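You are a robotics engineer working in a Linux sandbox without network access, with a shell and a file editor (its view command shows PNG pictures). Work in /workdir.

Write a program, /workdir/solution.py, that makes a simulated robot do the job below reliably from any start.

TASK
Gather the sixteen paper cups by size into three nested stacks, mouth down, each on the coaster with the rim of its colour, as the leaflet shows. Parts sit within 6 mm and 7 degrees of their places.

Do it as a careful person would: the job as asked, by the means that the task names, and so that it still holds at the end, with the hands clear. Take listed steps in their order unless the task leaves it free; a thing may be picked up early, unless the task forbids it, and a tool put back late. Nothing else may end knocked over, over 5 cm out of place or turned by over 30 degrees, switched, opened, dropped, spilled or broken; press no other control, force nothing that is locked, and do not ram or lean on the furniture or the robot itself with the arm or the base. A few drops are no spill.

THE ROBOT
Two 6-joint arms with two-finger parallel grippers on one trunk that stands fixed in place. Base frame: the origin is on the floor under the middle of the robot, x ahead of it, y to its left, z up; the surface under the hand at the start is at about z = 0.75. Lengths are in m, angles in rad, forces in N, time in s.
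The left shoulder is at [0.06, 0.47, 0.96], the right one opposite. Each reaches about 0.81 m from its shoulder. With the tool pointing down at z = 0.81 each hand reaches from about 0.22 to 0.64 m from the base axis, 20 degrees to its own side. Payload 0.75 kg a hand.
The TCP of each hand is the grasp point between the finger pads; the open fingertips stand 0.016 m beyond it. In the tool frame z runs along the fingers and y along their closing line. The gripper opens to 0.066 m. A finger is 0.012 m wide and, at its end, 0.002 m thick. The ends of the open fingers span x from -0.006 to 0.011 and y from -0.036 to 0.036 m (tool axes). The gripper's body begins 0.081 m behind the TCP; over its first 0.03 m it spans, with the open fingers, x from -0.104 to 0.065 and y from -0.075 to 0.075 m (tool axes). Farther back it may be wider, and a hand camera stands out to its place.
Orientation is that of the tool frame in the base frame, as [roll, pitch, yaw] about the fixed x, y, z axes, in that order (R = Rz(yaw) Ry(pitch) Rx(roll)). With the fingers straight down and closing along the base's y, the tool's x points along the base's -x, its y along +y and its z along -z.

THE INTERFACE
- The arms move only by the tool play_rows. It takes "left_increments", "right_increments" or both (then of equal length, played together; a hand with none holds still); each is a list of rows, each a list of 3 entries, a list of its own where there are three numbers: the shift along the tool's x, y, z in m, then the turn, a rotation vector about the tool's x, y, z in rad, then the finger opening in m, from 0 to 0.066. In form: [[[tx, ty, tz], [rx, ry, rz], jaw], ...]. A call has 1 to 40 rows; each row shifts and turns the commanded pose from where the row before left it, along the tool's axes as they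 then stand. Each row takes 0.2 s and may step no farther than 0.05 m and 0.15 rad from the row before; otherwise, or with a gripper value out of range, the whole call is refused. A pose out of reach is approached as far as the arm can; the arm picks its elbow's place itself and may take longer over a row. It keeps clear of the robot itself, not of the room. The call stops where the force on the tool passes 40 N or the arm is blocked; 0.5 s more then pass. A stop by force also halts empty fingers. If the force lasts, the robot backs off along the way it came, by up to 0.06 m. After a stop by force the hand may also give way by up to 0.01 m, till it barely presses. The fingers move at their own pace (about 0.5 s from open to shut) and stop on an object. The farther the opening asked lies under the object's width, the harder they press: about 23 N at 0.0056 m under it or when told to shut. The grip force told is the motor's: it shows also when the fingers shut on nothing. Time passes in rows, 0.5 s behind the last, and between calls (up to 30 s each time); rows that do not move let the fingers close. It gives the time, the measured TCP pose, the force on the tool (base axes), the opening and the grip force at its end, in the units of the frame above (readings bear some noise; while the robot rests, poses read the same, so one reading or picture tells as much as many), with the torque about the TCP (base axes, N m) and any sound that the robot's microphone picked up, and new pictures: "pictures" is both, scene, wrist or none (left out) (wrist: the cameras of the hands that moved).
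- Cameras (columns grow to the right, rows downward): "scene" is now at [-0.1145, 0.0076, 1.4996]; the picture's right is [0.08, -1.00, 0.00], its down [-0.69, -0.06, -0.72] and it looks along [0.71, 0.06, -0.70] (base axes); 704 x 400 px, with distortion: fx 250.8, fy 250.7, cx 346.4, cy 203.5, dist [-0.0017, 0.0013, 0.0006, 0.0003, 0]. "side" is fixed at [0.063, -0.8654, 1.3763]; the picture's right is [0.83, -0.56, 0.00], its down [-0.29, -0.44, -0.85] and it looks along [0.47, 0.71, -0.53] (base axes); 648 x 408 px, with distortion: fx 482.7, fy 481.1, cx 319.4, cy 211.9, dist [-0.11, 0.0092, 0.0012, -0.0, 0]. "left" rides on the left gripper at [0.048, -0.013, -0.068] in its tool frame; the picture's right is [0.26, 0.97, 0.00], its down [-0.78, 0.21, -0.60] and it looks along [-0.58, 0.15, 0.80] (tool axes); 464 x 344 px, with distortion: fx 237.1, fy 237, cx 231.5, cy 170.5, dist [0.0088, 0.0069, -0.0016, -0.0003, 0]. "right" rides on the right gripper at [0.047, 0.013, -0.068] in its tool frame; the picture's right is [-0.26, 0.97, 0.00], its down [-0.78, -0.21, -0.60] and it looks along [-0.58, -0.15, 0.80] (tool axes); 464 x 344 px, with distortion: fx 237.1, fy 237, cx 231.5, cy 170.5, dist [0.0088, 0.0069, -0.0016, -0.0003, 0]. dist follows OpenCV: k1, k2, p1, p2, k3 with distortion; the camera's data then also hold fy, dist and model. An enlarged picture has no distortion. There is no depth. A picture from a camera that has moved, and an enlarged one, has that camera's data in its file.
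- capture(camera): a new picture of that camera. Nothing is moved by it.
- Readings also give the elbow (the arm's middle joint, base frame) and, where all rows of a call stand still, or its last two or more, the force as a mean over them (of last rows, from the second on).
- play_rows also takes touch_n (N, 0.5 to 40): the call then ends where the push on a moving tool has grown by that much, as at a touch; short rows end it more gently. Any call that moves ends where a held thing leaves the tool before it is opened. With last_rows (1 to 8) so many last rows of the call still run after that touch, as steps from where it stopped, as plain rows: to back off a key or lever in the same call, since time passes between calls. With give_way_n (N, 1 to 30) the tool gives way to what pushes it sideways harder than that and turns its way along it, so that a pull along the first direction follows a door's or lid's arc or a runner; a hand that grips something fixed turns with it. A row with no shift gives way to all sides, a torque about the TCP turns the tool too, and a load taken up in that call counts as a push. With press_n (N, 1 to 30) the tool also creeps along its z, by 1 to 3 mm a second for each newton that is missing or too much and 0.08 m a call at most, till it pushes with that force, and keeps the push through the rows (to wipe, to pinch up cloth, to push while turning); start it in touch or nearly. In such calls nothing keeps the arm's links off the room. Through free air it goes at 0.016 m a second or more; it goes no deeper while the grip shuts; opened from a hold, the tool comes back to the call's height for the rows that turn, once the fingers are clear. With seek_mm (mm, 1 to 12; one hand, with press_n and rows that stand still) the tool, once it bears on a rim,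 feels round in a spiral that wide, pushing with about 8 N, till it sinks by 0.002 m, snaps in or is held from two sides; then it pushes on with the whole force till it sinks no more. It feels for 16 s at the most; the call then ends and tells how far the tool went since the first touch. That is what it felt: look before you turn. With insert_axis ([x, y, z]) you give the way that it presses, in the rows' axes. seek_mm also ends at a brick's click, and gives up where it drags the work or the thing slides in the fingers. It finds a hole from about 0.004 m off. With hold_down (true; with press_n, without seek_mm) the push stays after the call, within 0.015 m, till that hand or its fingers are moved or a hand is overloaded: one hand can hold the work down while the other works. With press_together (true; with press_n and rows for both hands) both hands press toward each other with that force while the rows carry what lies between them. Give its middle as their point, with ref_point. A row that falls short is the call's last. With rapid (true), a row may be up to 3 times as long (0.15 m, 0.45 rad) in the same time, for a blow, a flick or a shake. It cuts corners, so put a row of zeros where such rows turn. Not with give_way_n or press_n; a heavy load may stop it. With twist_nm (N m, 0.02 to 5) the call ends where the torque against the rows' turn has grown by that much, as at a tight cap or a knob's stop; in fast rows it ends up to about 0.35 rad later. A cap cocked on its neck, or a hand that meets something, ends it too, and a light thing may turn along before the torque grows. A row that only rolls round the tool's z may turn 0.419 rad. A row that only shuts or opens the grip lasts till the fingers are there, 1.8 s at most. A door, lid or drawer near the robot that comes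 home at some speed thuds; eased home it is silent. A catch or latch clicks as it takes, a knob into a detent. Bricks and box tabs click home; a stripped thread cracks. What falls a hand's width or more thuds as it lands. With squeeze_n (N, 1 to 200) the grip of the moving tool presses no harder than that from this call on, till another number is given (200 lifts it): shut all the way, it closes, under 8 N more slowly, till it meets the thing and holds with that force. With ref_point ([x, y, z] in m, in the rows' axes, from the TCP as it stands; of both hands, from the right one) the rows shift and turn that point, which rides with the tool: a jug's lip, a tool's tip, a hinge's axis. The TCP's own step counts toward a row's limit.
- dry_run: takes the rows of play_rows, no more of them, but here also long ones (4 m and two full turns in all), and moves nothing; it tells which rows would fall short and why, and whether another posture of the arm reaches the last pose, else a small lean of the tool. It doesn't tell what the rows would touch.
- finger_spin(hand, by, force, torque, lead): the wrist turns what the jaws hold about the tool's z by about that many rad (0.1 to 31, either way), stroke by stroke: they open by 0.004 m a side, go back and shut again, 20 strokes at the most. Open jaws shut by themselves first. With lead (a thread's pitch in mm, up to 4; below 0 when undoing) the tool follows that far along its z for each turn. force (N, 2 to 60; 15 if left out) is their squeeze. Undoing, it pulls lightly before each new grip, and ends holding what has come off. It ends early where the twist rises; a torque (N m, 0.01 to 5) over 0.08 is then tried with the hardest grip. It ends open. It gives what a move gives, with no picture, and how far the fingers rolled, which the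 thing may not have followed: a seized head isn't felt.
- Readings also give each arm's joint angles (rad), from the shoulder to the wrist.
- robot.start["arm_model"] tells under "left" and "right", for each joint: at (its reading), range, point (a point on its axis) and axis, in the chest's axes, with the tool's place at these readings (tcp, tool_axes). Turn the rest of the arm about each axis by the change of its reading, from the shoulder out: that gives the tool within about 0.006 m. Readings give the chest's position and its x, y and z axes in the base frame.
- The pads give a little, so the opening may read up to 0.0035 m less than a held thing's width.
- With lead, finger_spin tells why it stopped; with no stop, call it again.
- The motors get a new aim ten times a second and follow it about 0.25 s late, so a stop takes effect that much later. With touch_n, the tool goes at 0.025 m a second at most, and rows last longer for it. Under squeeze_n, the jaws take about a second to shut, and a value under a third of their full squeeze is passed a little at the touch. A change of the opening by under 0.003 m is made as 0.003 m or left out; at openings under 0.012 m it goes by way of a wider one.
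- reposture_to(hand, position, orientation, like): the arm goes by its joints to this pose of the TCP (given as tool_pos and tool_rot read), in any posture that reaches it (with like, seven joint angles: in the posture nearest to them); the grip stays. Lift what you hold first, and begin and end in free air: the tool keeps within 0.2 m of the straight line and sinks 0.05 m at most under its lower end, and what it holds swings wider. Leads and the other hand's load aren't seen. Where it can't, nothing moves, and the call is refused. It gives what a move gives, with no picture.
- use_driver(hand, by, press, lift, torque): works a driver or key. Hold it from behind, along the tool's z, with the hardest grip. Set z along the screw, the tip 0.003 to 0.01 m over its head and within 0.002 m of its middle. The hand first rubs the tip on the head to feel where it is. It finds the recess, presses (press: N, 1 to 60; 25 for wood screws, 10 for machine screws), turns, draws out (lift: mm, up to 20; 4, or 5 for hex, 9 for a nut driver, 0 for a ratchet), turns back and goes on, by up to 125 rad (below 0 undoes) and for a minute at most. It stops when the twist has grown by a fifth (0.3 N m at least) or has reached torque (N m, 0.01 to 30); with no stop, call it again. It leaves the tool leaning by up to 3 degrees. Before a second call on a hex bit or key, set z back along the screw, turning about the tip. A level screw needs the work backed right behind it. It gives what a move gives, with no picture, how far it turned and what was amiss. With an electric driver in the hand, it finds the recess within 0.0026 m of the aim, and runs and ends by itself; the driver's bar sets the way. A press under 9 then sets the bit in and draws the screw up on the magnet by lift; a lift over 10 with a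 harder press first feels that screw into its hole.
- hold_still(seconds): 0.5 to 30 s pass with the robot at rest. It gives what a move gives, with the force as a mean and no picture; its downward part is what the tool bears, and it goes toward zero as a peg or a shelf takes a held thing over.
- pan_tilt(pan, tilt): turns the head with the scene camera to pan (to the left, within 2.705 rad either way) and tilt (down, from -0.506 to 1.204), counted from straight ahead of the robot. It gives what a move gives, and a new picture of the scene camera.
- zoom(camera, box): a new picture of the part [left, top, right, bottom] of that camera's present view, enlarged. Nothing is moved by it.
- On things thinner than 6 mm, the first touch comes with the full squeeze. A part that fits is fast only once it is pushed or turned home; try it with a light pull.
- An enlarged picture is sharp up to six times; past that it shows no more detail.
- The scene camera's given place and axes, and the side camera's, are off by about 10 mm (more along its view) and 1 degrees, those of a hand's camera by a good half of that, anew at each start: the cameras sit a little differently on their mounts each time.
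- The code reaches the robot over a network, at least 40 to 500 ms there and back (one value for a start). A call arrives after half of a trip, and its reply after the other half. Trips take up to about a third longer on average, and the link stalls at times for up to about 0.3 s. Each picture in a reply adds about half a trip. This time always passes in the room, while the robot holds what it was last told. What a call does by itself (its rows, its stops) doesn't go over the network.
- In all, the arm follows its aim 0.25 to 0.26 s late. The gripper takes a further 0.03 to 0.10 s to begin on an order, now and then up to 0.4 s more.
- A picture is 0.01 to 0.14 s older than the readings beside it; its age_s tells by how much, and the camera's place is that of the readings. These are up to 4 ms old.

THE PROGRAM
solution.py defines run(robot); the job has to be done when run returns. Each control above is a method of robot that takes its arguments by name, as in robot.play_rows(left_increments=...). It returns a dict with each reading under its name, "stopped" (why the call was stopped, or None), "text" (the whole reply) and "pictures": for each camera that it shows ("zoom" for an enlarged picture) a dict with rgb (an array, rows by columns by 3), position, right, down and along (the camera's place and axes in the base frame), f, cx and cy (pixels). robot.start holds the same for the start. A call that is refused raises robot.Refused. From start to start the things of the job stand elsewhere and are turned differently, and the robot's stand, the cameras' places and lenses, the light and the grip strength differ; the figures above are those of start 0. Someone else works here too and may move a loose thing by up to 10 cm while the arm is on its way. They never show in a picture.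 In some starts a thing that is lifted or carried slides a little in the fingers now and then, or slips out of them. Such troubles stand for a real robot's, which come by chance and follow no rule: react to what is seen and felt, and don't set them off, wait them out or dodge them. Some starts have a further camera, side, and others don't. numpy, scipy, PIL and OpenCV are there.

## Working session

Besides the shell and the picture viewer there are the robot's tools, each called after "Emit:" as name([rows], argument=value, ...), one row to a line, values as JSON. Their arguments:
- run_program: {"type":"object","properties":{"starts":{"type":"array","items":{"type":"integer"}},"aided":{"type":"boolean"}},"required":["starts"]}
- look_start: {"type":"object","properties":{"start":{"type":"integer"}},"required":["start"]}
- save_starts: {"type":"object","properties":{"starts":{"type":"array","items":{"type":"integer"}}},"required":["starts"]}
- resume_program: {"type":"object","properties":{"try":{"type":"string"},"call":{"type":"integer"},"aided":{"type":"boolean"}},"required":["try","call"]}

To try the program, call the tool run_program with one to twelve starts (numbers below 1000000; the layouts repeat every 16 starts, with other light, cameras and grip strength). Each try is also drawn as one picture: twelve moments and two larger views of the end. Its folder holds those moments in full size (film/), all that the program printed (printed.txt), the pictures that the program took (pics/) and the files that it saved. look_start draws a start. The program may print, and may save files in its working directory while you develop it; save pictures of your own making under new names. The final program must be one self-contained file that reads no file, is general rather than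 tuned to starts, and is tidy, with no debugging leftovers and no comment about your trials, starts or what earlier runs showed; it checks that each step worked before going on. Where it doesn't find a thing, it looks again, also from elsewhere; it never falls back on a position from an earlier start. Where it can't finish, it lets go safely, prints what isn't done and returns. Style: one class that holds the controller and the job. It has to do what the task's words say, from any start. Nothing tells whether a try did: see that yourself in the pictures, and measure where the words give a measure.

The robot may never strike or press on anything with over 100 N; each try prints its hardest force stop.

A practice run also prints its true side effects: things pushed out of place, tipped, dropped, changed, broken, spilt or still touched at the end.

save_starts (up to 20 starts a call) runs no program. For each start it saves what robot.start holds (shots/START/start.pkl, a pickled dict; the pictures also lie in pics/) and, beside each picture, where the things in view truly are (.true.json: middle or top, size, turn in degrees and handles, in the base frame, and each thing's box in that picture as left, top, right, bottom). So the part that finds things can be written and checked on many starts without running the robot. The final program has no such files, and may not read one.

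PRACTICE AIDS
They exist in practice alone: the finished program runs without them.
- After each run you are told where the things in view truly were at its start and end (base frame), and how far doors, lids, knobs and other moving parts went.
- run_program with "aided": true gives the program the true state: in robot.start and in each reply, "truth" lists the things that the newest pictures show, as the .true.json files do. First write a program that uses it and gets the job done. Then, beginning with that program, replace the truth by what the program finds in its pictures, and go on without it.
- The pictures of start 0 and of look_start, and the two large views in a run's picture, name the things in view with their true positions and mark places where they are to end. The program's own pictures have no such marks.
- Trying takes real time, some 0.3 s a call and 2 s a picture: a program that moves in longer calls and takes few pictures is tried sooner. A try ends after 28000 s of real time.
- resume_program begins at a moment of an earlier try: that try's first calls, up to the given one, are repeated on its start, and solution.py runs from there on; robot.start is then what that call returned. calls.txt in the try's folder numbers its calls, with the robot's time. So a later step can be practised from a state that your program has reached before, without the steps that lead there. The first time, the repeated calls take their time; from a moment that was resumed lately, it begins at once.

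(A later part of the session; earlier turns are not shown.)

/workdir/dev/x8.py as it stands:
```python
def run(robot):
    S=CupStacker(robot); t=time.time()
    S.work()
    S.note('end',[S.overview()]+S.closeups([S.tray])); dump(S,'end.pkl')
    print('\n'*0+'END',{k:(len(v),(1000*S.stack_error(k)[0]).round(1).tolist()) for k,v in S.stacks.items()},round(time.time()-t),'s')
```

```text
truly, at the end (base frame, m): coaster board middle [0.483, 0.024, 0.756], turned -90.0 degrees; large paper cup middle [0.486, 0.12, 0.812], turned -102.0 degrees; large paper cup middle [0.485, 0.12, 0.828], turned 119.0 degrees; large paper cup middle [0.485, 0.12, 0.836], turned 14.0 degrees; large paper cup middle [0.486, 0.12, 0.804], turned 35.0 degrees; large paper cup middle [0.485, 0.12, 0.844], turned 134.0 degrees; large paper cup middle [0.486, 0.12, 0.82], turned 60.0 degrees; medium paper cup middle [0.485, 0.019, 0.805], turned 177.0 degrees; medium paper cup middle [0.485, 0.019, 0.797], turned 41.0 degrees; medium paper cup middle [0.485, 0.019, 0.813], turned 11.0 degrees; medium paper cup middle [0.485, 0.019, 0.829], turned 55.0 degrees; medium paper cup middle [0.485, 0.019, 0.821], turned -140.0 degrees; small paper cup middle [0.484, -0.076, 0.804], turned -121.0 degrees; small paper cup middle [0.484, -0.076, 0.796], turned -56.0 degrees; small paper cup middle [0.484, -0.076, 0.812], turned -61.0 degrees; small paper cup middle [0.484, -0.076, 0.82], turned 89.0 degrees
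.] turn=[ 0.1 -0.2 -0. ] slid=0.2 agreement=0.79 info=[-0.  -0.3  0. ]
teal down [ 0.37 -0.01] right lean -15/14 cost 0.31 -> seat
   #124 t=1669 sight d=[-0.8  0.5 -0. ] dyaw=0.0 fits=[0.93, 1.0, 0.93, 0.95, 0.58]
   #125 t=1680 sight d=[ 0.1 -0.5 -0.6] dyaw=0.0 fits=[0.88, 0.99, 0.88, 0.68, 0.4]
   #126 t=1690 held sq=0.94 d=[-0.4 -0.  -0.6] turn=[-0.1  0.5  0. ] slid=0.7 agreement=0.88 info=[1.6 0.3 0.9]
   #127 t=1697 held sq=0.94 d=[ 0.1 -0.2  0.1] turn=[-0.2  0.2  0. ] slid=0.4 agreement=0.83 info=[ 0.4  0.2 -0.2]
   #128 t=1708 held sq=0.94 d=[-0.1  0.   0.3] turn=[-0.1  0.1  0. ] slid=0.3 agreement=0.8 info=[0.6 0.6 0.1]
   #129 t=1716 held sq=0.94 d=[ 0.  -0.  -0.2] turn=[-0.1 -0.1  0. ] slid=0.1 agreement=0.86 info=[1.5 0.6 1. ]
   #130 t=1737 stack d=[-0.6 -0.7 -0.4] dyaw=0.0 agreement=0.97 info=floor 0.0316 axis [-0.0031 -0.0019 -1.    ] off [-0.8 -1.5]
teal side [0.62 0.24] left lean 90/14 cost 4.06 -> side [0.37 0.09] 90
   #131 t=1762 sight d=[1.3 1.4 0.2] dyaw=-0.2 fits=[0.78, 1.0, 0.79, 0.87, 0.79]
   #132 t=1767 sight d=[-0.7  0.4  0.5] dyaw=0.3 fits=[0.77, 1.0, 0.77, 0.46, 0.66]
   #133 t=1784 held sq=0.94 d=[ 0.8  0.7 -0.4] turn=[0.  0.4 0.1] slid=1.0 agreement=0.87 info=[ 0.2 -1.  -0.4]
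   #134 t=1792 held sq=0.94 d=[0.  0.1 0.1] turn=[ 0.  -0.1  0.2] slid=0.1 agreement=0.84 info=[ 0.4 -0.9  0.3]
   #135 t=1797 held sq=0.94 d=[ 0.1  0.1 -0.2] turn=[0.  0.1 0.1] slid=0.1 agreement=0.82 info=[-0.5 -0.6 -0.3]
   #136 t=1804 held sq=0.94 d=[ 0.1  0.  -0.2] turn=[0.  0.2 0. ] slid=0.1 agreement=0.77 info=[ 0.1 -0.   0. ]
teal side [0.37 0.09] right lean 60/14 cost 0.98 -> seat
   #137 t=1834 sight d=[-0.3 -2.  -1.6] dyaw=0.4 fits=[0.84, 1.0, 0.85, 0.47, 0.73]
   #138 t=1839 sight d=[-0.1  0.6  0.3] dyaw=-0.2 fits=[0.88, 1.0, 0.88, 0.06, 0.59]
   #139 t=1856 held sq=0.90 d=[-0.7  0.5 -1. ] turn=[ 0.  -1.1  0. ] slid=2.4 agreement=0.87 info=[1.6 1.6 1.8]
   #140 t=1868 held sq=0.90 d=[-2.6 -0.3 -0.2] turn=[-0.2 -0.6 -0.3] slid=3.0 agreement=0.7 info=[-0.7 -0.   0. ]
   #141 t=1872 held sq=0.90 d=[-0.3 -0.2  0.3] turn=[-0.1 -0.2 -0.2] slid=0.4 agreement=0.7 info=[-0.1  0.5  0.7]
   #142 t=1880 held sq=0.90 d=[ 0.  -0.  -0.1] turn=[-0.1 -0.2 -0.2] slid=0.3 agreement=0.73 info=[-0.5  0.3  0.5]
   #143 t=1897 stack d=[ 3.7  1.2 -0.4] dyaw=0.0 agreement=0.98 info=floor 0.0396 axis [-0.004  -0.0002 -1.    ] off [ 2.5 -0.2]
   #144 t=1897 end
END {'white': (6, [-2.0, -0.7, 0.0]), 'brown': (5, [-3.0, 0.2, 0.0]), 'teal': (5, [-2.7, 0.1, 0.0])} 1364 s

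start 23: the program ran to its end; ended at 1962 s after 1089 calls; force stops 0; side effects: none; picture: runs/015_start23/film.png
truly, at the start (base frame, m): 
truly, at the end (base frame, m): coaster board middle [0.482, -0.126, 0.756], turned -90.0 degrees; large paper cup middle [0.483, -0.029, 0.828], turned -174.0 degrees; large paper cup middle [0.483, -0.029, 0.82], turned -24.0 degrees; large paper cup middle [0.483, -0.029, 0.844], turned -24.0 degrees; large paper cup middle [0.483, -0.029, 0.812], turned 52.0 degrees; large paper cup middle [0.483, -0.028, 0.804], turned 113.0 degrees; large paper cup middle [0.483, -0.029, 0.836], turned -99.0 degrees; medium paper cup middle [0.484, -0.13, 0.797], turned -129.0 degrees; medium paper cup middle [0.484, -0.13, 0.805], turned -24.0 degrees; medium paper cup middle [0.484, -0.13, 0.813], turned -54.0 degrees; medium paper cup middle [0.484, -0.13, 0.821], turned 92.0 degrees; medium paper cup middle [0.484, -0.13, 0.829], turned 122.0 degrees; small paper cup middle [0.483, -0.228, 0.796], turned -93.0 degrees; small paper cup middle [0.483, -0.228, 0.804], turned 12.0 degrees; small paper cup middle [0.484, -0.228, 0.812], turned -63.0 degrees; small paper cup middle [0.484, -0.228, 0.82], turned 72.0 degrees
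 -0.8] turn=[ 0.1 -0.4  0. ] slid=0.9 agreement=0.88 info=[-1.8  0.4 -0.9]
teal down [0.35 0.09] right lean -15/14 cost 0.54 -> seat
   #131 t=1719 sight d=[ 1.3 -1.1  0.9] dyaw=0.0 fits=[0.94, 1.0, 0.94, 0.3, 0.33]
   #132 t=1730 sight d=[ 0.2 -0.   0.2] dyaw=0.0 fits=[0.89, 1.0, 0.89, 0.99, 0.26]
   #133 t=1741 held sq=0.95 d=[ 0.2  0.1 -0.3] turn=[-0.   0.1  0. ] slid=0.5 agreement=0.79 info=[ 0.4 -0.1 -0.1]
   #134 t=1749 held sq=0.95 d=[-0.6 -0.5  1.3] turn=[-0.3  0.8  0.1] slid=1.2 agreement=0.77 info=[ 0.9 -0.2  0.6]
   #135 t=1759 held sq=0.95 d=[-0.2 -0.2  0.5] turn=[-0.2  0.2  0.1] slid=0.4 agreement=0.79 info=[0.9 0.4 0.4]
   #136 t=1774 held sq=0.95 d=[-0.1 -0.   0.3] turn=[-0.1  0.2  0. ] slid=0.2 agreement=0.8 info=[ 0.5 -0.3  0.5]
   #137 t=1793 stack d=[-0.4 -0.8 -0. ] dyaw=0.0 agreement=0.98 info=floor 0.0320 axis [-0.0045  0.0003 -1.    ] off [ 0.5 -2. ]
teal side [0.62 0.08] left lean -105/7 cost 8.52 -> side [0.35 0.09] 90
   #138 t=1820 sight d=[ 1.4 -0.3  0.8] dyaw=0.4 fits=[0.75, 1.0, 0.75, 0.95, 0.41]
   #139 t=1827 sight d=[ 0.4  0.8 -0.5] dyaw=0.1 fits=[0.69, 1.0, 0.69, 0.67, 0.21]
   #140 t=1841 held sq=0.98 d=[-1.4  0.6  1.4] turn=[ 0.  -0.3  0. ] slid=2.2 agreement=0.67 info=[1.3 0.1 1.4]
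   #141 t=1849 held sq=0.98 d=[-0.2  0.3  0.6] turn=[0.1 0.4 0.2] slid=0.7 agreement=0.71 info=[-0.7  1.2 -0.4]
   #142 t=1854 held sq=0.98 d=[ 0.  -0.1  0.3] turn=[0.  0.2 0.1] slid=0.1 agreement=0.76 info=[-0.9  1.  -0.5]
   #143 t=1863 held sq=0.98 d=[ 0.1 -0.2  0.1] turn=[0.  0.1 0.1] slid=0.1 agreement=0.78 info=[-1.3  0.7 -0.6]
teal side [0.35 0.09] right lean 60/14 cost 0.93 -> seat
   #144 t=1892 sight d=[-0.7 -0.3  0.9] dyaw=-0.0 fits=[0.91, 1.0, 0.91, 0.51, 0.76]
   #145 t=1904 sight d=[-0.6 -0.6 -1.4] dyaw=0.1 fits=[0.93, 1.0, 0.93, 0.63, 0.54]
   #146 t=1914 held sq=0.92 d=[-1.2  0.4 -0.7] turn=[ 0.1 -1.3  0.1] slid=2.6 agreement=0.95 info=[1.  0.6 1. ]
   #147 t=1928 held sq=0.92 d=[-0.1 -0.   0.1] turn=[0.  0.8 0.1] slid=0.8 agreement=0.87 info=[-0.2 -0.2  1.3]
   #148 t=1933 held sq=0.92 d=[-0.   0.1  0. ] turn=[0.1 0.  0.1] slid=0.1 agreement=0.84 info=[-0.4  0.1  1.3]
   #149 t=1940 held sq=0.92 d=[ 0.  0. -0.] turn=[-0.  -0.1 -0.1] slid=0.2 agreement=0.83 info=[-0.5  0.3  1.6]
   #150 t=1957 stack d=[0.4 0.5 0.9] dyaw=0.0 agreement=0.99 info=floor 0.0409 axis [-0.0059  0.0008 -1.    ] off [ 0.9 -1.5]
   #151 t=1957 end
END {'white': (6, [-1.2, -1.5, 0.0]), 'brown': (5, [-2.7, 0.1, 0.0]), 'teal': (5, [-2.0, 2.0, 0.0])} 1275 s

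start 24: the program ran to its end; ended at 1437 s after 1111 calls; force stops 0; side effects: none; picture: runs/015_start24/film.png
truly, at the start (base frame, m): 
truly, at the end (base frame, m): coaster board middle [0.483, -0.125, 0.756], turned -90.0 degrees; large paper cup middle [0.481, -0.029, 0.828], turned -142.0 degrees; large paper cup middle [0.481, -0.029, 0.812], turned -5.0 degrees; large paper cup middle [0.481, -0.029, 0.844], turned -22.0 degrees; large paper cup middle [0.481, -0.03, 0.82], turned 53.0 degrees; large paper cup middle [0.481, -0.029, 0.804], turned 145.0 degrees; large paper cup middle [0.481, -0.029, 0.836], turned 83.0 degrees; medium paper cup middle [0.485, -0.129, 0.797], turned -96.0 degrees; medium paper cup middle [0.486, -0.129, 0.805], turned 8.0 degrees; medium paper cup middle [0.486, -0.129, 0.813], turned -37.0 degrees; medium paper cup middle [0.486, -0.129, 0.829], turned 87.0 degrees; medium paper cup middle [0.486, -0.129, 0.821], turned 27.0 degrees; small paper cup middle [0.486, -0.225, 0.788], turned -94.0 degrees; small paper cup middle [0.486, -0.225, 0.796], turned -34.0 degrees; small paper cup middle [0.487, -0.226, 0.812], turned -34.0 degrees; small paper cup middle [0.487, -0.225, 0.82], turned 49.0 degrees
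eal down [ 0.32 -0.01] right lean 0/14 cost 0.30 -> seat
   #129 t=1273 sight d=[-2.8  0.4 -1.2] dyaw=0.0 fits=[0.92, 1.0, 0.92, 0.29, 0.81]
   #130 t=1279 sight d=[ 0.4  0.5 -0.5] dyaw=0.0 fits=[0.85, 1.0, 0.85, 0.41, 0.57]
   #131 t=1288 held sq=0.93 d=[-0.3  0.  -0.8] turn=[-0.   0.4  0. ] slid=0.8 agreement=0.94 info=[ 1.2 -0.   1.1]
   #132 t=1294 held sq=0.93 d=[ 0.2  0.1 -0.2] turn=[-0.   0.1  0. ] slid=0.3 agreement=0.92 info=[ 0.6 -0.3  0.8]
   #133 t=1297 held sq=0.93 d=[ 0. -0. -0.] turn=[-0.   0.1  0. ] slid=0.1 agreement=0.93 info=[0.3 0.2 0.8]
   #134 t=1302 held sq=0.93 d=[-0. -0. -0.] turn=[-0.   0.1  0. ] slid=0.1 agreement=0.92 info=[-0.  -0.   0.5]
   #135 t=1315 stack d=[ 0.3 -0.1  0.5] dyaw=0.0 agreement=0.99 info=floor 0.0325 axis [-0.0061  0.0007 -1.    ] off [ 1.6 -0.6]
teal side [0.6 0.1] left lean -120/7 cost 6.21 -> side [0.34 0.09] 90
   #136 t=1338 sight d=[ 0.9 -0.9  0.5] dyaw=0.4 fits=[0.79, 1.0, 0.79, 0.9, 0.81]
   #137 t=1341 sight d=[-0.7  0.7 -0.4] dyaw=0.1 fits=[0.78, 1.0, 0.78, 0.6, 0.84]
   #138 t=1350 held sq=0.97 d=[-1.1  0.3  0.4] turn=[ 0.  -0.4  0.1] slid=1.3 agreement=0.68 info=[0.7 0.2 1.2]
   #139 t=1354 held sq=0.97 d=[ 0.  -0.1  0.2] turn=[0.1 0.3 0.1] slid=0.2 agreement=0.6 info=[-1.   0.4 -0.3]
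   #140 t=1358 held sq=0.97 d=[-0.1  0.   0.1] turn=[0.1 0.1 0.2] slid=0.3 agreement=0.64 info=[-0.7  0.4 -0.2]
   #141 t=1363 held sq=0.97 d=[-0.1 -0.1  0.1] turn=[ 0.1 -0.1  0.2] slid=0.3 agreement=0.78 info=[-0.8  0.3 -0.3]
   #142 t=1376 find info=missing [0, 0, 1] found teal side [0.3464 0.0889] 88 s=0.87
teal side [0.35 0.09] right lean 60/14 cost 1.36 -> seat
   #143 t=1384 sight d=[ 0.3  0.3 -0.3] dyaw=0.4 fits=[0.93, 1.0, 0.93, 0.87, 0.71]
   #144 t=1388 sight d=[-0.4  0.  -0.2] dyaw=0.3 fits=[0.91, 1.0, 0.91, 0.9, 0.64]
   #145 t=1398 held sq=0.93 d=[ 0.   0.8 -0.3] turn=[ 0.3 -0.9  0.5] slid=1.2 agreement=0.88 info=[1.2 0.1 1.3]
   #146 t=1410 held sq=0.93 d=[ 0.   0.1 -0. ] turn=[0.2 0.6 0.3] slid=0.6 agreement=0.88 info=[-0.2 -0.4  0.6]
   #147 t=1415 held sq=0.93 d=[-0.1  0.   0. ] turn=[0.1 0.  0.2] slid=0.2 agreement=0.91 info=[-0.1 -1.   1.2]
   #148 t=1420 held sq=0.93 d=[-0.   0.   0.1] turn=[0.1 0.1 0.1] slid=0.3 agreement=0.91 info=[-0.2 -0.5  1.1]
   #149 t=1436 stack d=[0.7 0.3 0.8] dyaw=0.0 agreement=1.01 info=floor 0.0408 axis [-0.0028  0.0003 -1.    ] off [ 3.  -0.6]
   #150 t=1436 end
END {'white': (6, [2.3, 0.1, 0.0]), 'brown': (5, [-1.9, -0.2, 0.0]), 'teal': (5, [-3.1, 0.9, 0.0])} 1147 s

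start 25: the program ran to its end; ended at 1596 s after 1118 calls; force stops 0; side effects: none; picture: runs/015_start25/film.png
truly, at the start (base frame, m): 
truly, at the end (base frame, m): coaster board middle [0.485, -0.125, 0.756], turned -90.0 degrees; large paper cup middle [0.482, -0.029, 0.836], turned -29.0 degrees; large paper cup middle [0.482, -0.029, 0.828], turned 32.0 degrees; large paper cup middle [0.482, -0.029, 0.844], turned -29.0 degrees; large paper cup middle [0.482, -0.029, 0.82], turned 49.0 degrees; large paper cup middle [0.483, -0.029, 0.812], turned 126.0 degrees; large paper cup middle [0.483, -0.029, 0.804], turned 68.0 degrees; medium paper cup middle [0.487, -0.13, 0.805], turned -106.0 degrees; medium paper cup middle [0.487, -0.129, 0.797], turned -1.0 degrees; medium paper cup middle [0.487, -0.13, 0.813], turned -46.0 degrees; medium paper cup middle [0.487, -0.13, 0.821], turned 103.0 degrees; medium paper cup middle [0.487, -0.13, 0.829], turned -2.0 degrees; small paper cup middle [0.488, -0.226, 0.788], turned -82.0 degrees; small paper cup middle [0.488, -0.226, 0.804], turned 8.0 degrees; small paper cup middle [0.488, -0.226, 0.812], turned -52.0 degrees; small paper cup middle [0.488, -0.226, 0.82], turned 83.0 degrees
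turn=[ 0.  -0.1  0. ] slid=0.1 agreement=0.88 info=[-0.2 -0.4  0.1]
teal down [0.34 0.08] right lean -15/14 cost 0.33 -> seat
   #130 t=1400 sight d=[-0.6 -0.3 -0.1] dyaw=0.0 fits=[0.91, 1.0, 0.91, 0.91, 0.57]
   #131 t=1406 sight d=[-0.1  0.4  0.5] dyaw=0.0 fits=[0.91, 1.0, 0.91, 0.86, 0.43]
   #132 t=1419 held sq=0.93 d=[-0.6  0.3  0.7] turn=[ 0.   0.5 -0. ] slid=0.6 agreement=0.86 info=[1.1 0.2 0.7]
   #133 t=1426 held sq=0.93 d=[-0.3 -0.1  0.9] turn=[-0.1  0.4  0. ] slid=0.8 agreement=0.8 info=[ 0.6 -0.5  0.2]
   #134 t=1434 held sq=0.93 d=[-0.1 -0.   0.1] turn=[-0.1  0.1  0. ] slid=0.1 agreement=0.82 info=[ 0.8 -0.2  0.5]
   #135 t=1444 held sq=0.93 d=[ 0.  -0.   0.1] turn=[-0.1  0.1  0. ] slid=0.1 agreement=0.81 info=[ 0.9 -0.3  0.6]
   #136 t=1458 stack d=[-1.5 -0.8  0.7] dyaw=0.0 agreement=0.98 info=floor 0.0327 axis [-0.0037  0.0012 -1.    ] off [ 0.6 -1.9]
teal side [0.6  0.09] left lean -105/7 cost 6.67 -> side [0.34 0.08] 90
   #137 t=1482 sight d=[ 1.8 -0.5  1.1] dyaw=0.4 fits=[0.77, 1.0, 0.77, 0.95, 0.66]
   #138 t=1487 sight d=[-0.1  0.7 -1.1] dyaw=-0.2 fits=[0.78, 1.0, 0.78, 0.36, 0.65]
   #139 t=1498 held sq=0.99 d=[-0.8  0.5  0.9] turn=[ 0.  -0.   0.1] slid=1.3 agreement=0.72 info=[0.7 0.4 0.8]
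   #140 t=1504 held sq=0.99 d=[-0.1  0.2  0.6] turn=[0.1 0.6 0.4] slid=0.7 agreement=0.72 info=[-0.6  0.7 -0. ]
   #141 t=1508 held sq=0.99 d=[-0.  -0.1  0.2] turn=[0.1 0.2 0.3] slid=0.2 agreement=0.76 info=[-1.4  1.  -0.5]
   #142 t=1516 held sq=0.99 d=[ 0.  -0.3 -0.3] turn=[ 0.  -0.2  0.1] slid=0.2 agreement=0.78 info=[-1.5  0.7 -0.9]
teal side [0.34 0.08] right lean 60/14 cost 0.98 -> seat
   #143 t=1540 sight d=[-0.9 -0.3 -0.5] dyaw=0.4 fits=[0.75, 1.0, 0.76, 0.19, 0.8]
   #144 t=1545 sight d=[ 0.1 -0.7  0. ] dyaw=0.5 fits=[0.83, 1.0, 0.83, 0.29, 0.63]
   #145 t=1558 held sq=0.91 d=[-0.2  0.4 -1.5] turn=[ 0.1 -1.6  0.2] slid=3.1 agreement=0.91 info=[1.6 0.4 1.3]
   #146 t=1569 held sq=0.91 d=[ 0.1  0.1 -0.1] turn=[-0.1  0.3 -0.2] slid=0.5 agreement=0.8 info=[-0.5 -1.   1. ]
   #147 t=1573 held sq=0.91 d=[ 0.1  0.1 -0.1] turn=[-0.1 -0.1 -0.2] slid=0.3 agreement=0.82 info=[-1.2 -0.8  0.9]
   #148 t=1579 held sq=0.91 d=[-0.  -0.1  0.1] turn=[0.  0.1 0. ] slid=0.2 agreement=0.82 info=[-1.1 -0.6  1.1]
   #149 t=1594 stack d=[0.2 2.1 2. ] dyaw=0.0 agreement=0.99 info=floor 0.0420 axis [-0.0063  0.0007 -1.    ] off [ 1.3 -0.2]
   #150 t=1594 end
END {'white': (6, [3.8, -0.3, 0.0]), 'brown': (5, [-1.1, 0.6, 0.0]), 'teal': (5, [-2.7, 0.9, 0.0])} 1222 s

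start 26: the program ran to its end; ended at 1552 s after 1137 calls; force stops 0; side effects: none; picture: runs/015_start26/film.png
truly, at the start (base frame, m): 
truly, at the end (base frame, m): coaster board middle [0.485, -0.125, 0.756], turned -90.0 degrees; large paper cup middle [0.485, -0.028, 0.828], turned -174.0 degrees; large paper cup middle [0.485, -0.028, 0.82], turned 51.0 degrees; large paper cup middle [0.485, -0.028, 0.844], turned -33.0 degrees; large paper cup middle [0.484, -0.027, 0.812], turned 51.0 degrees; large paper cup middle [0.484, -0.027, 0.804], turned 112.0 degrees; large paper cup middle [0.485, -0.028, 0.836], turned -138.0 degrees; medium paper cup middle [0.487, -0.13, 0.805], turned -114.0 degrees; medium paper cup middle [0.486, -0.13, 0.797], turned 23.0 degrees; medium paper cup middle [0.487, -0.13, 0.821], turned 50.0 degrees; medium paper cup middle [0.487, -0.13, 0.813], turned 95.0 degrees; medium paper cup middle [0.487, -0.13, 0.829], turned 95.0 degrees; small paper cup middle [0.488, -0.225, 0.788], turned -91.0 degrees; small paper cup middle [0.488, -0.225, 0.796], turned 0.0 degrees; small paper cup middle [0.488, -0.225, 0.812], turned -30.0 degrees; small paper cup middle [0.488, -0.225, 0.82], turned 75.0 degrees
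 d=[-0.1 -0.   0.2] turn=[ 0.1  0.  -0. ] slid=0.2 agreement=0.85 info=[-0.5 -1.  -0.3]
teal down [ 0.33 -0.1 ] right lean 0/14 cost 0.33 -> seat
   #130 t=1353 sight d=[ 0.1  0.8 -0.6] dyaw=0.0 fits=[0.91, 1.0, 0.91, 0.7, 0.76]
   #131 t=1356 sight d=[0.2 0.1 0.6] dyaw=0.0 fits=[0.89, 1.0, 0.89, 0.85, 0.52]
   #132 t=1364 held sq=0.94 d=[-1.4 -0.3 -0.6] turn=[-0.1  0.2  0. ] slid=1.3 agreement=0.92 info=[ 0.6 -0.6  0.6]
   #133 t=1370 held sq=0.94 d=[0. 0. 0.] turn=[-0.1  0.1  0. ] slid=0.1 agreement=0.92 info=[ 0.  -0.8  0.4]
   #134 t=1374 held sq=0.94 d=[ 0.  -0.  -0.1] turn=[-0.  0.  0.] slid=0.1 agreement=0.95 info=[-0.6 -0.3  0.1]
   #135 t=1380 held sq=0.94 d=[ 0.  0. -0.] turn=[-0.  0.  0.] slid=0.1 agreement=0.95 info=[-0.6 -0.8  0.2]
   #136 t=1396 stack d=[0.1 0.2 0.4] dyaw=0.0 agreement=0.98 info=floor 0.0324 axis [-0.0065 -0.0017 -1.    ] off [ 2.4 -0.7]
teal side [0.6  0.04] left lean -120/7 cost 7.08 -> side [ 0.33 -0.1 ] 90
   #137 t=1417 sight d=[ 0.3  0.3 -0.7] dyaw=-0.7 fits=[0.85, 1.0, 0.85, 0.82, 0.83]
   #138 t=1426 sight d=[ 0.3  0.1 -0.4] dyaw=-0.1 fits=[0.78, 1.0, 0.78, 0.67, 0.76]
   #139 t=1436 held sq=0.96 d=[-1.3  0.4 -1.6] turn=[0.1 0.1 0.1] slid=2.2 agreement=0.65 info=[ 0.1 -0.3 -0.2]
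   #140 t=1443 held sq=0.96 d=[-0.2 -0.2  0. ] turn=[ 0.1 -0.2  0.2] slid=0.2 agreement=0.74 info=[-0.4 -1.  -0.6]
   #141 t=1446 held sq=0.96 d=[ 0.1 -0.1 -0. ] turn=[0.1 0.1 0.1] slid=0.1 agreement=0.76 info=[-0.7 -0.5 -0.8]
   #142 t=1458 held sq=0.96 d=[0. 0. 0.] turn=[0.1 0.  0.1] slid=0.2 agreement=0.81 info=[-0.3 -0.9 -0.6]
teal side [ 0.33 -0.1 ] right lean 60/14 cost 1.15 -> seat
   #143 t=1484 sight d=[-1.7  1.2 -0.1] dyaw=-0.2 fits=[0.91, 1.0, 0.91, 0.68, 1.0]
   #144 t=1488 sight d=[-0.4 -0.4  0.2] dyaw=0.1 fits=[0.93, 1.0, 0.93, 0.28, 0.9]
   #145 t=1500 held sq=0.92 d=[-0.9  0.2 -0.6] turn=[-0.  -0.8 -0. ] slid=1.9 agreement=0.86 info=[-0.1 -0.2  1.1]
   #146 t=1510 held sq=0.92 d=[ 0.1 -0.1  0.4] turn=[-0.1 -0.4 -0.1] slid=0.1 agreement=0.85 info=[-0.9 -0.4  1.2]
   #147 t=1518 held sq=0.92 d=[-0.   0.   0.1] turn=[0. 0. 0.] slid=0.1 agreement=0.86 info=[-0.7 -0.3  1.6]
   #148 t=1532 held sq=0.92 d=[-0.1  0.   0.1] turn=[0.  0.1 0. ] slid=0.2 agreement=0.82 info=[-1.  -0.4  1.3]
   #149 t=1550 stack d=[0.4 0.6 1. ] dyaw=0.0 agreement=1.01 info=floor 0.0410 axis [-0.002  -0.0013 -1.    ] off [ 3.3 -0.3]
   #150 t=1550 end
END {'white': (6, [-0.5, -1.2, 0.0]), 'brown': (5, [-1.4, 1.3, 0.0]), 'teal': (5, [-3.3, 0.8, 0.0])} 1181 s

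start 27: the program ran to its end; ended at 1396 s after 1046 calls; force stops 0; side effects: none; picture: runs/015_start27/film.png
truly, at the start (base frame, m): 
truly, at the end (base frame, m): coaster board middle [0.483, 0.025, 0.756], turned -90.0 degrees; large paper cup middle [0.483, 0.123, 0.812], turned -114.0 degrees; large paper cup middle [0.483, 0.124, 0.828], turned 125.0 degrees; large paper cup middle [0.484, 0.124, 0.844], turned -84.0 degrees; large paper cup middle [0.483, 0.123, 0.804], turned 36.0 degrees; large paper cup middle [0.484, 0.124, 0.836], turned -174.0 degrees; large paper cup middle [0.483, 0.123, 0.82], turned 156.0 degrees; medium paper cup middle [0.483, 0.022, 0.805], turned -174.0 degrees; medium paper cup middle [0.483, 0.022, 0.797], turned 35.0 degrees; medium paper cup middle [0.484, 0.021, 0.813], turned 6.0 degrees; medium paper cup middle [0.484, 0.021, 0.829], turned 6.0 degrees; medium paper cup middle [0.484, 0.021, 0.821], turned 111.0 degrees; small paper cup middle [0.484, -0.074, 0.804], turned -105.0 degrees; small paper cup middle [0.483, -0.074, 0.796], turned -45.0 degrees; small paper cup middle [0.484, -0.074, 0.812], turned -74.0 degrees; small paper cup middle [0.484, -0.074, 0.82], turned 91.0 degrees
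 turn=[0. 0. 0.] slid=0.1 agreement=0.85 info=[ 0.4 -0.5  0.3]
teal down [ 0.35 -0.01] right lean -15/14 cost 0.31 -> seat
   #120 t=1201 sight d=[ 0.7 -3.7 -0.7] dyaw=0.0 fits=[0.89, 0.93, 0.89, 0.14, 0.49]
   #121 t=1205 sight d=[-0.9  0.7  0.2] dyaw=0.0 fits=[0.87, 0.96, 0.87, 0.42, 0.38]
   #122 t=1214 held sq=0.95 d=[-1.1  0.  -0.3] turn=[ 0.1  0.1 -0. ] slid=1.0 agreement=0.76 info=[1.6 0.2 0.7]
   #123 t=1219 held sq=0.95 d=[ 0.3 -0.1 -0.1] turn=[-0.1  0.3  0. ] slid=0.6 agreement=0.75 info=[ 0.5 -0.2  0.2]
   #124 t=1227 held sq=0.95 d=[ 0.  -0.1  0.1] turn=[-0.1  0.1  0. ] slid=0.1 agreement=0.74 info=[0.7 0.3 0.3]
   #125 t=1239 held sq=0.95 d=[-0.2  0.1  0.4] turn=[-0.   0.3  0. ] slid=0.4 agreement=0.75 info=[ 0.4 -0.1  0.1]
   #126 t=1256 stack d=[-0.2  0.1 -0.1] dyaw=0.0 agreement=0.99 info=floor 0.0319 axis [-0.004  -0.0028 -1.    ] off [-0.1  0. ]
teal side [0.62 0.22] left lean 90/14 cost 4.62 -> side [0.35 0.09] 90
   #127 t=1279 sight d=[ 1.2  1.7 -0.4] dyaw=0.4 fits=[0.82, 1.0, 0.83, 0.85, 0.68]
   #128 t=1283 sight d=[-0.7 -1.   0.2] dyaw=-0.5 fits=[0.85, 1.0, 0.84, 0.42, 0.61]
   #129 t=1295 held sq=0.95 d=[ 1.3 -0.2 -1.8] turn=[-0.   0.2 -0.4] slid=2.0 agreement=0.76 info=[ 1.  -0.7  0.4]
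   #130 t=1302 held sq=0.95 d=[-0.1 -0.2  0.6] turn=[0.  0.1 0. ] slid=0.7 agreement=0.74 info=[ 0.4 -0.4  0.5]
   #131 t=1308 held sq=0.95 d=[-0.   0.   0.3] turn=[-0.   0.2 -0. ] slid=0.5 agreement=0.71 info=[ 0.8 -0.9  0.5]
   #132 t=1315 held sq=0.95 d=[ 0.3  0.2 -1. ] turn=[-0.  -0.1 -0.2] slid=1.2 agreement=0.73 info=[ 0.5 -0.4  0.3]
teal side [0.35 0.09] right lean 60/14 cost 0.98 -> seat
   #133 t=1339 sight d=[-4.3 -2.1 -1. ] dyaw=1.2 fits=[0.88, 1.0, 0.88, 0.55, 0.89]
   #134 t=1347 sight d=[ 0.5  0.4 -0.1] dyaw=-0.3 fits=[0.89, 1.0, 0.89, 0.26, 0.5]
   #135 t=1357 held sq=0.91 d=[ 1.   0.3 -0.7] turn=[-0.  -0.5 -0. ] slid=1.4 agreement=0.87 info=[1.8 2.5 2.2]
   #136 t=1368 held sq=0.91 d=[ 0.1  0.1 -0.1] turn=[0.1 0.5 0.1] slid=0.4 agreement=0.86 info=[-0.7  0.4  0.3]
   #137 t=1374 held sq=0.91 d=[-0.  -0.  -0.1] turn=[ 0.  -0.1  0. ] slid=0.1 agreement=0.88 info=[-0.2  0.2  1. ]
   #138 t=1381 held sq=0.91 d=[-0.   0.   0.1] turn=[0.1 0.1 0.2] slid=0.2 agreement=0.87 info=[-0.4  0.8  0.9]
   #139 t=1395 stack d=[0.9 0.6 0.2] dyaw=0.0 agreement=1.0 info=floor 0.0402 axis [-0.0035 -0.0007 -1.    ] off [0.8 0.7]
   #140 t=1395 end
END {'white': (6, [-1.1, -2.6, 0.0]), 'brown': (5, [-1.1, 0.1, 0.0]), 'teal': (5, [-1.2, -0.7, 0.0])} 1148 s
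```

```bash
cd /workdir && ls && wc -l src/*.py dev/rec.py dev/x8.py && ls runs | tail -30
```

```text
dev
pics
runs
shots
solution.py
src
start0
   163 src/00_head.py
    22 src/05_init.py
   228 src/10_pictures.py
   312 src/20_find.py
   195 src/30_arm.py
   128 src/40_room.py
   332 src/50_survey.py
   166 src/60_plan.py
   238 src/70_handle.py
    60 dev/rec.py
     5 dev/x8.py
  1849 total
012_start2
012_start3
012_start4
012_start5
012_start6
012_start7
013_start10
013_start11
013_start12
013_start13
013_start14
013_start15
013_start8
013_start9
014_start0
014_start3
014_start6
014_start9
015_start16
015_start17
015_start18
015_start19
015_start20
015_start21
015_start22
015_start23
015_start24
015_start25
015_start26
015_start27
```

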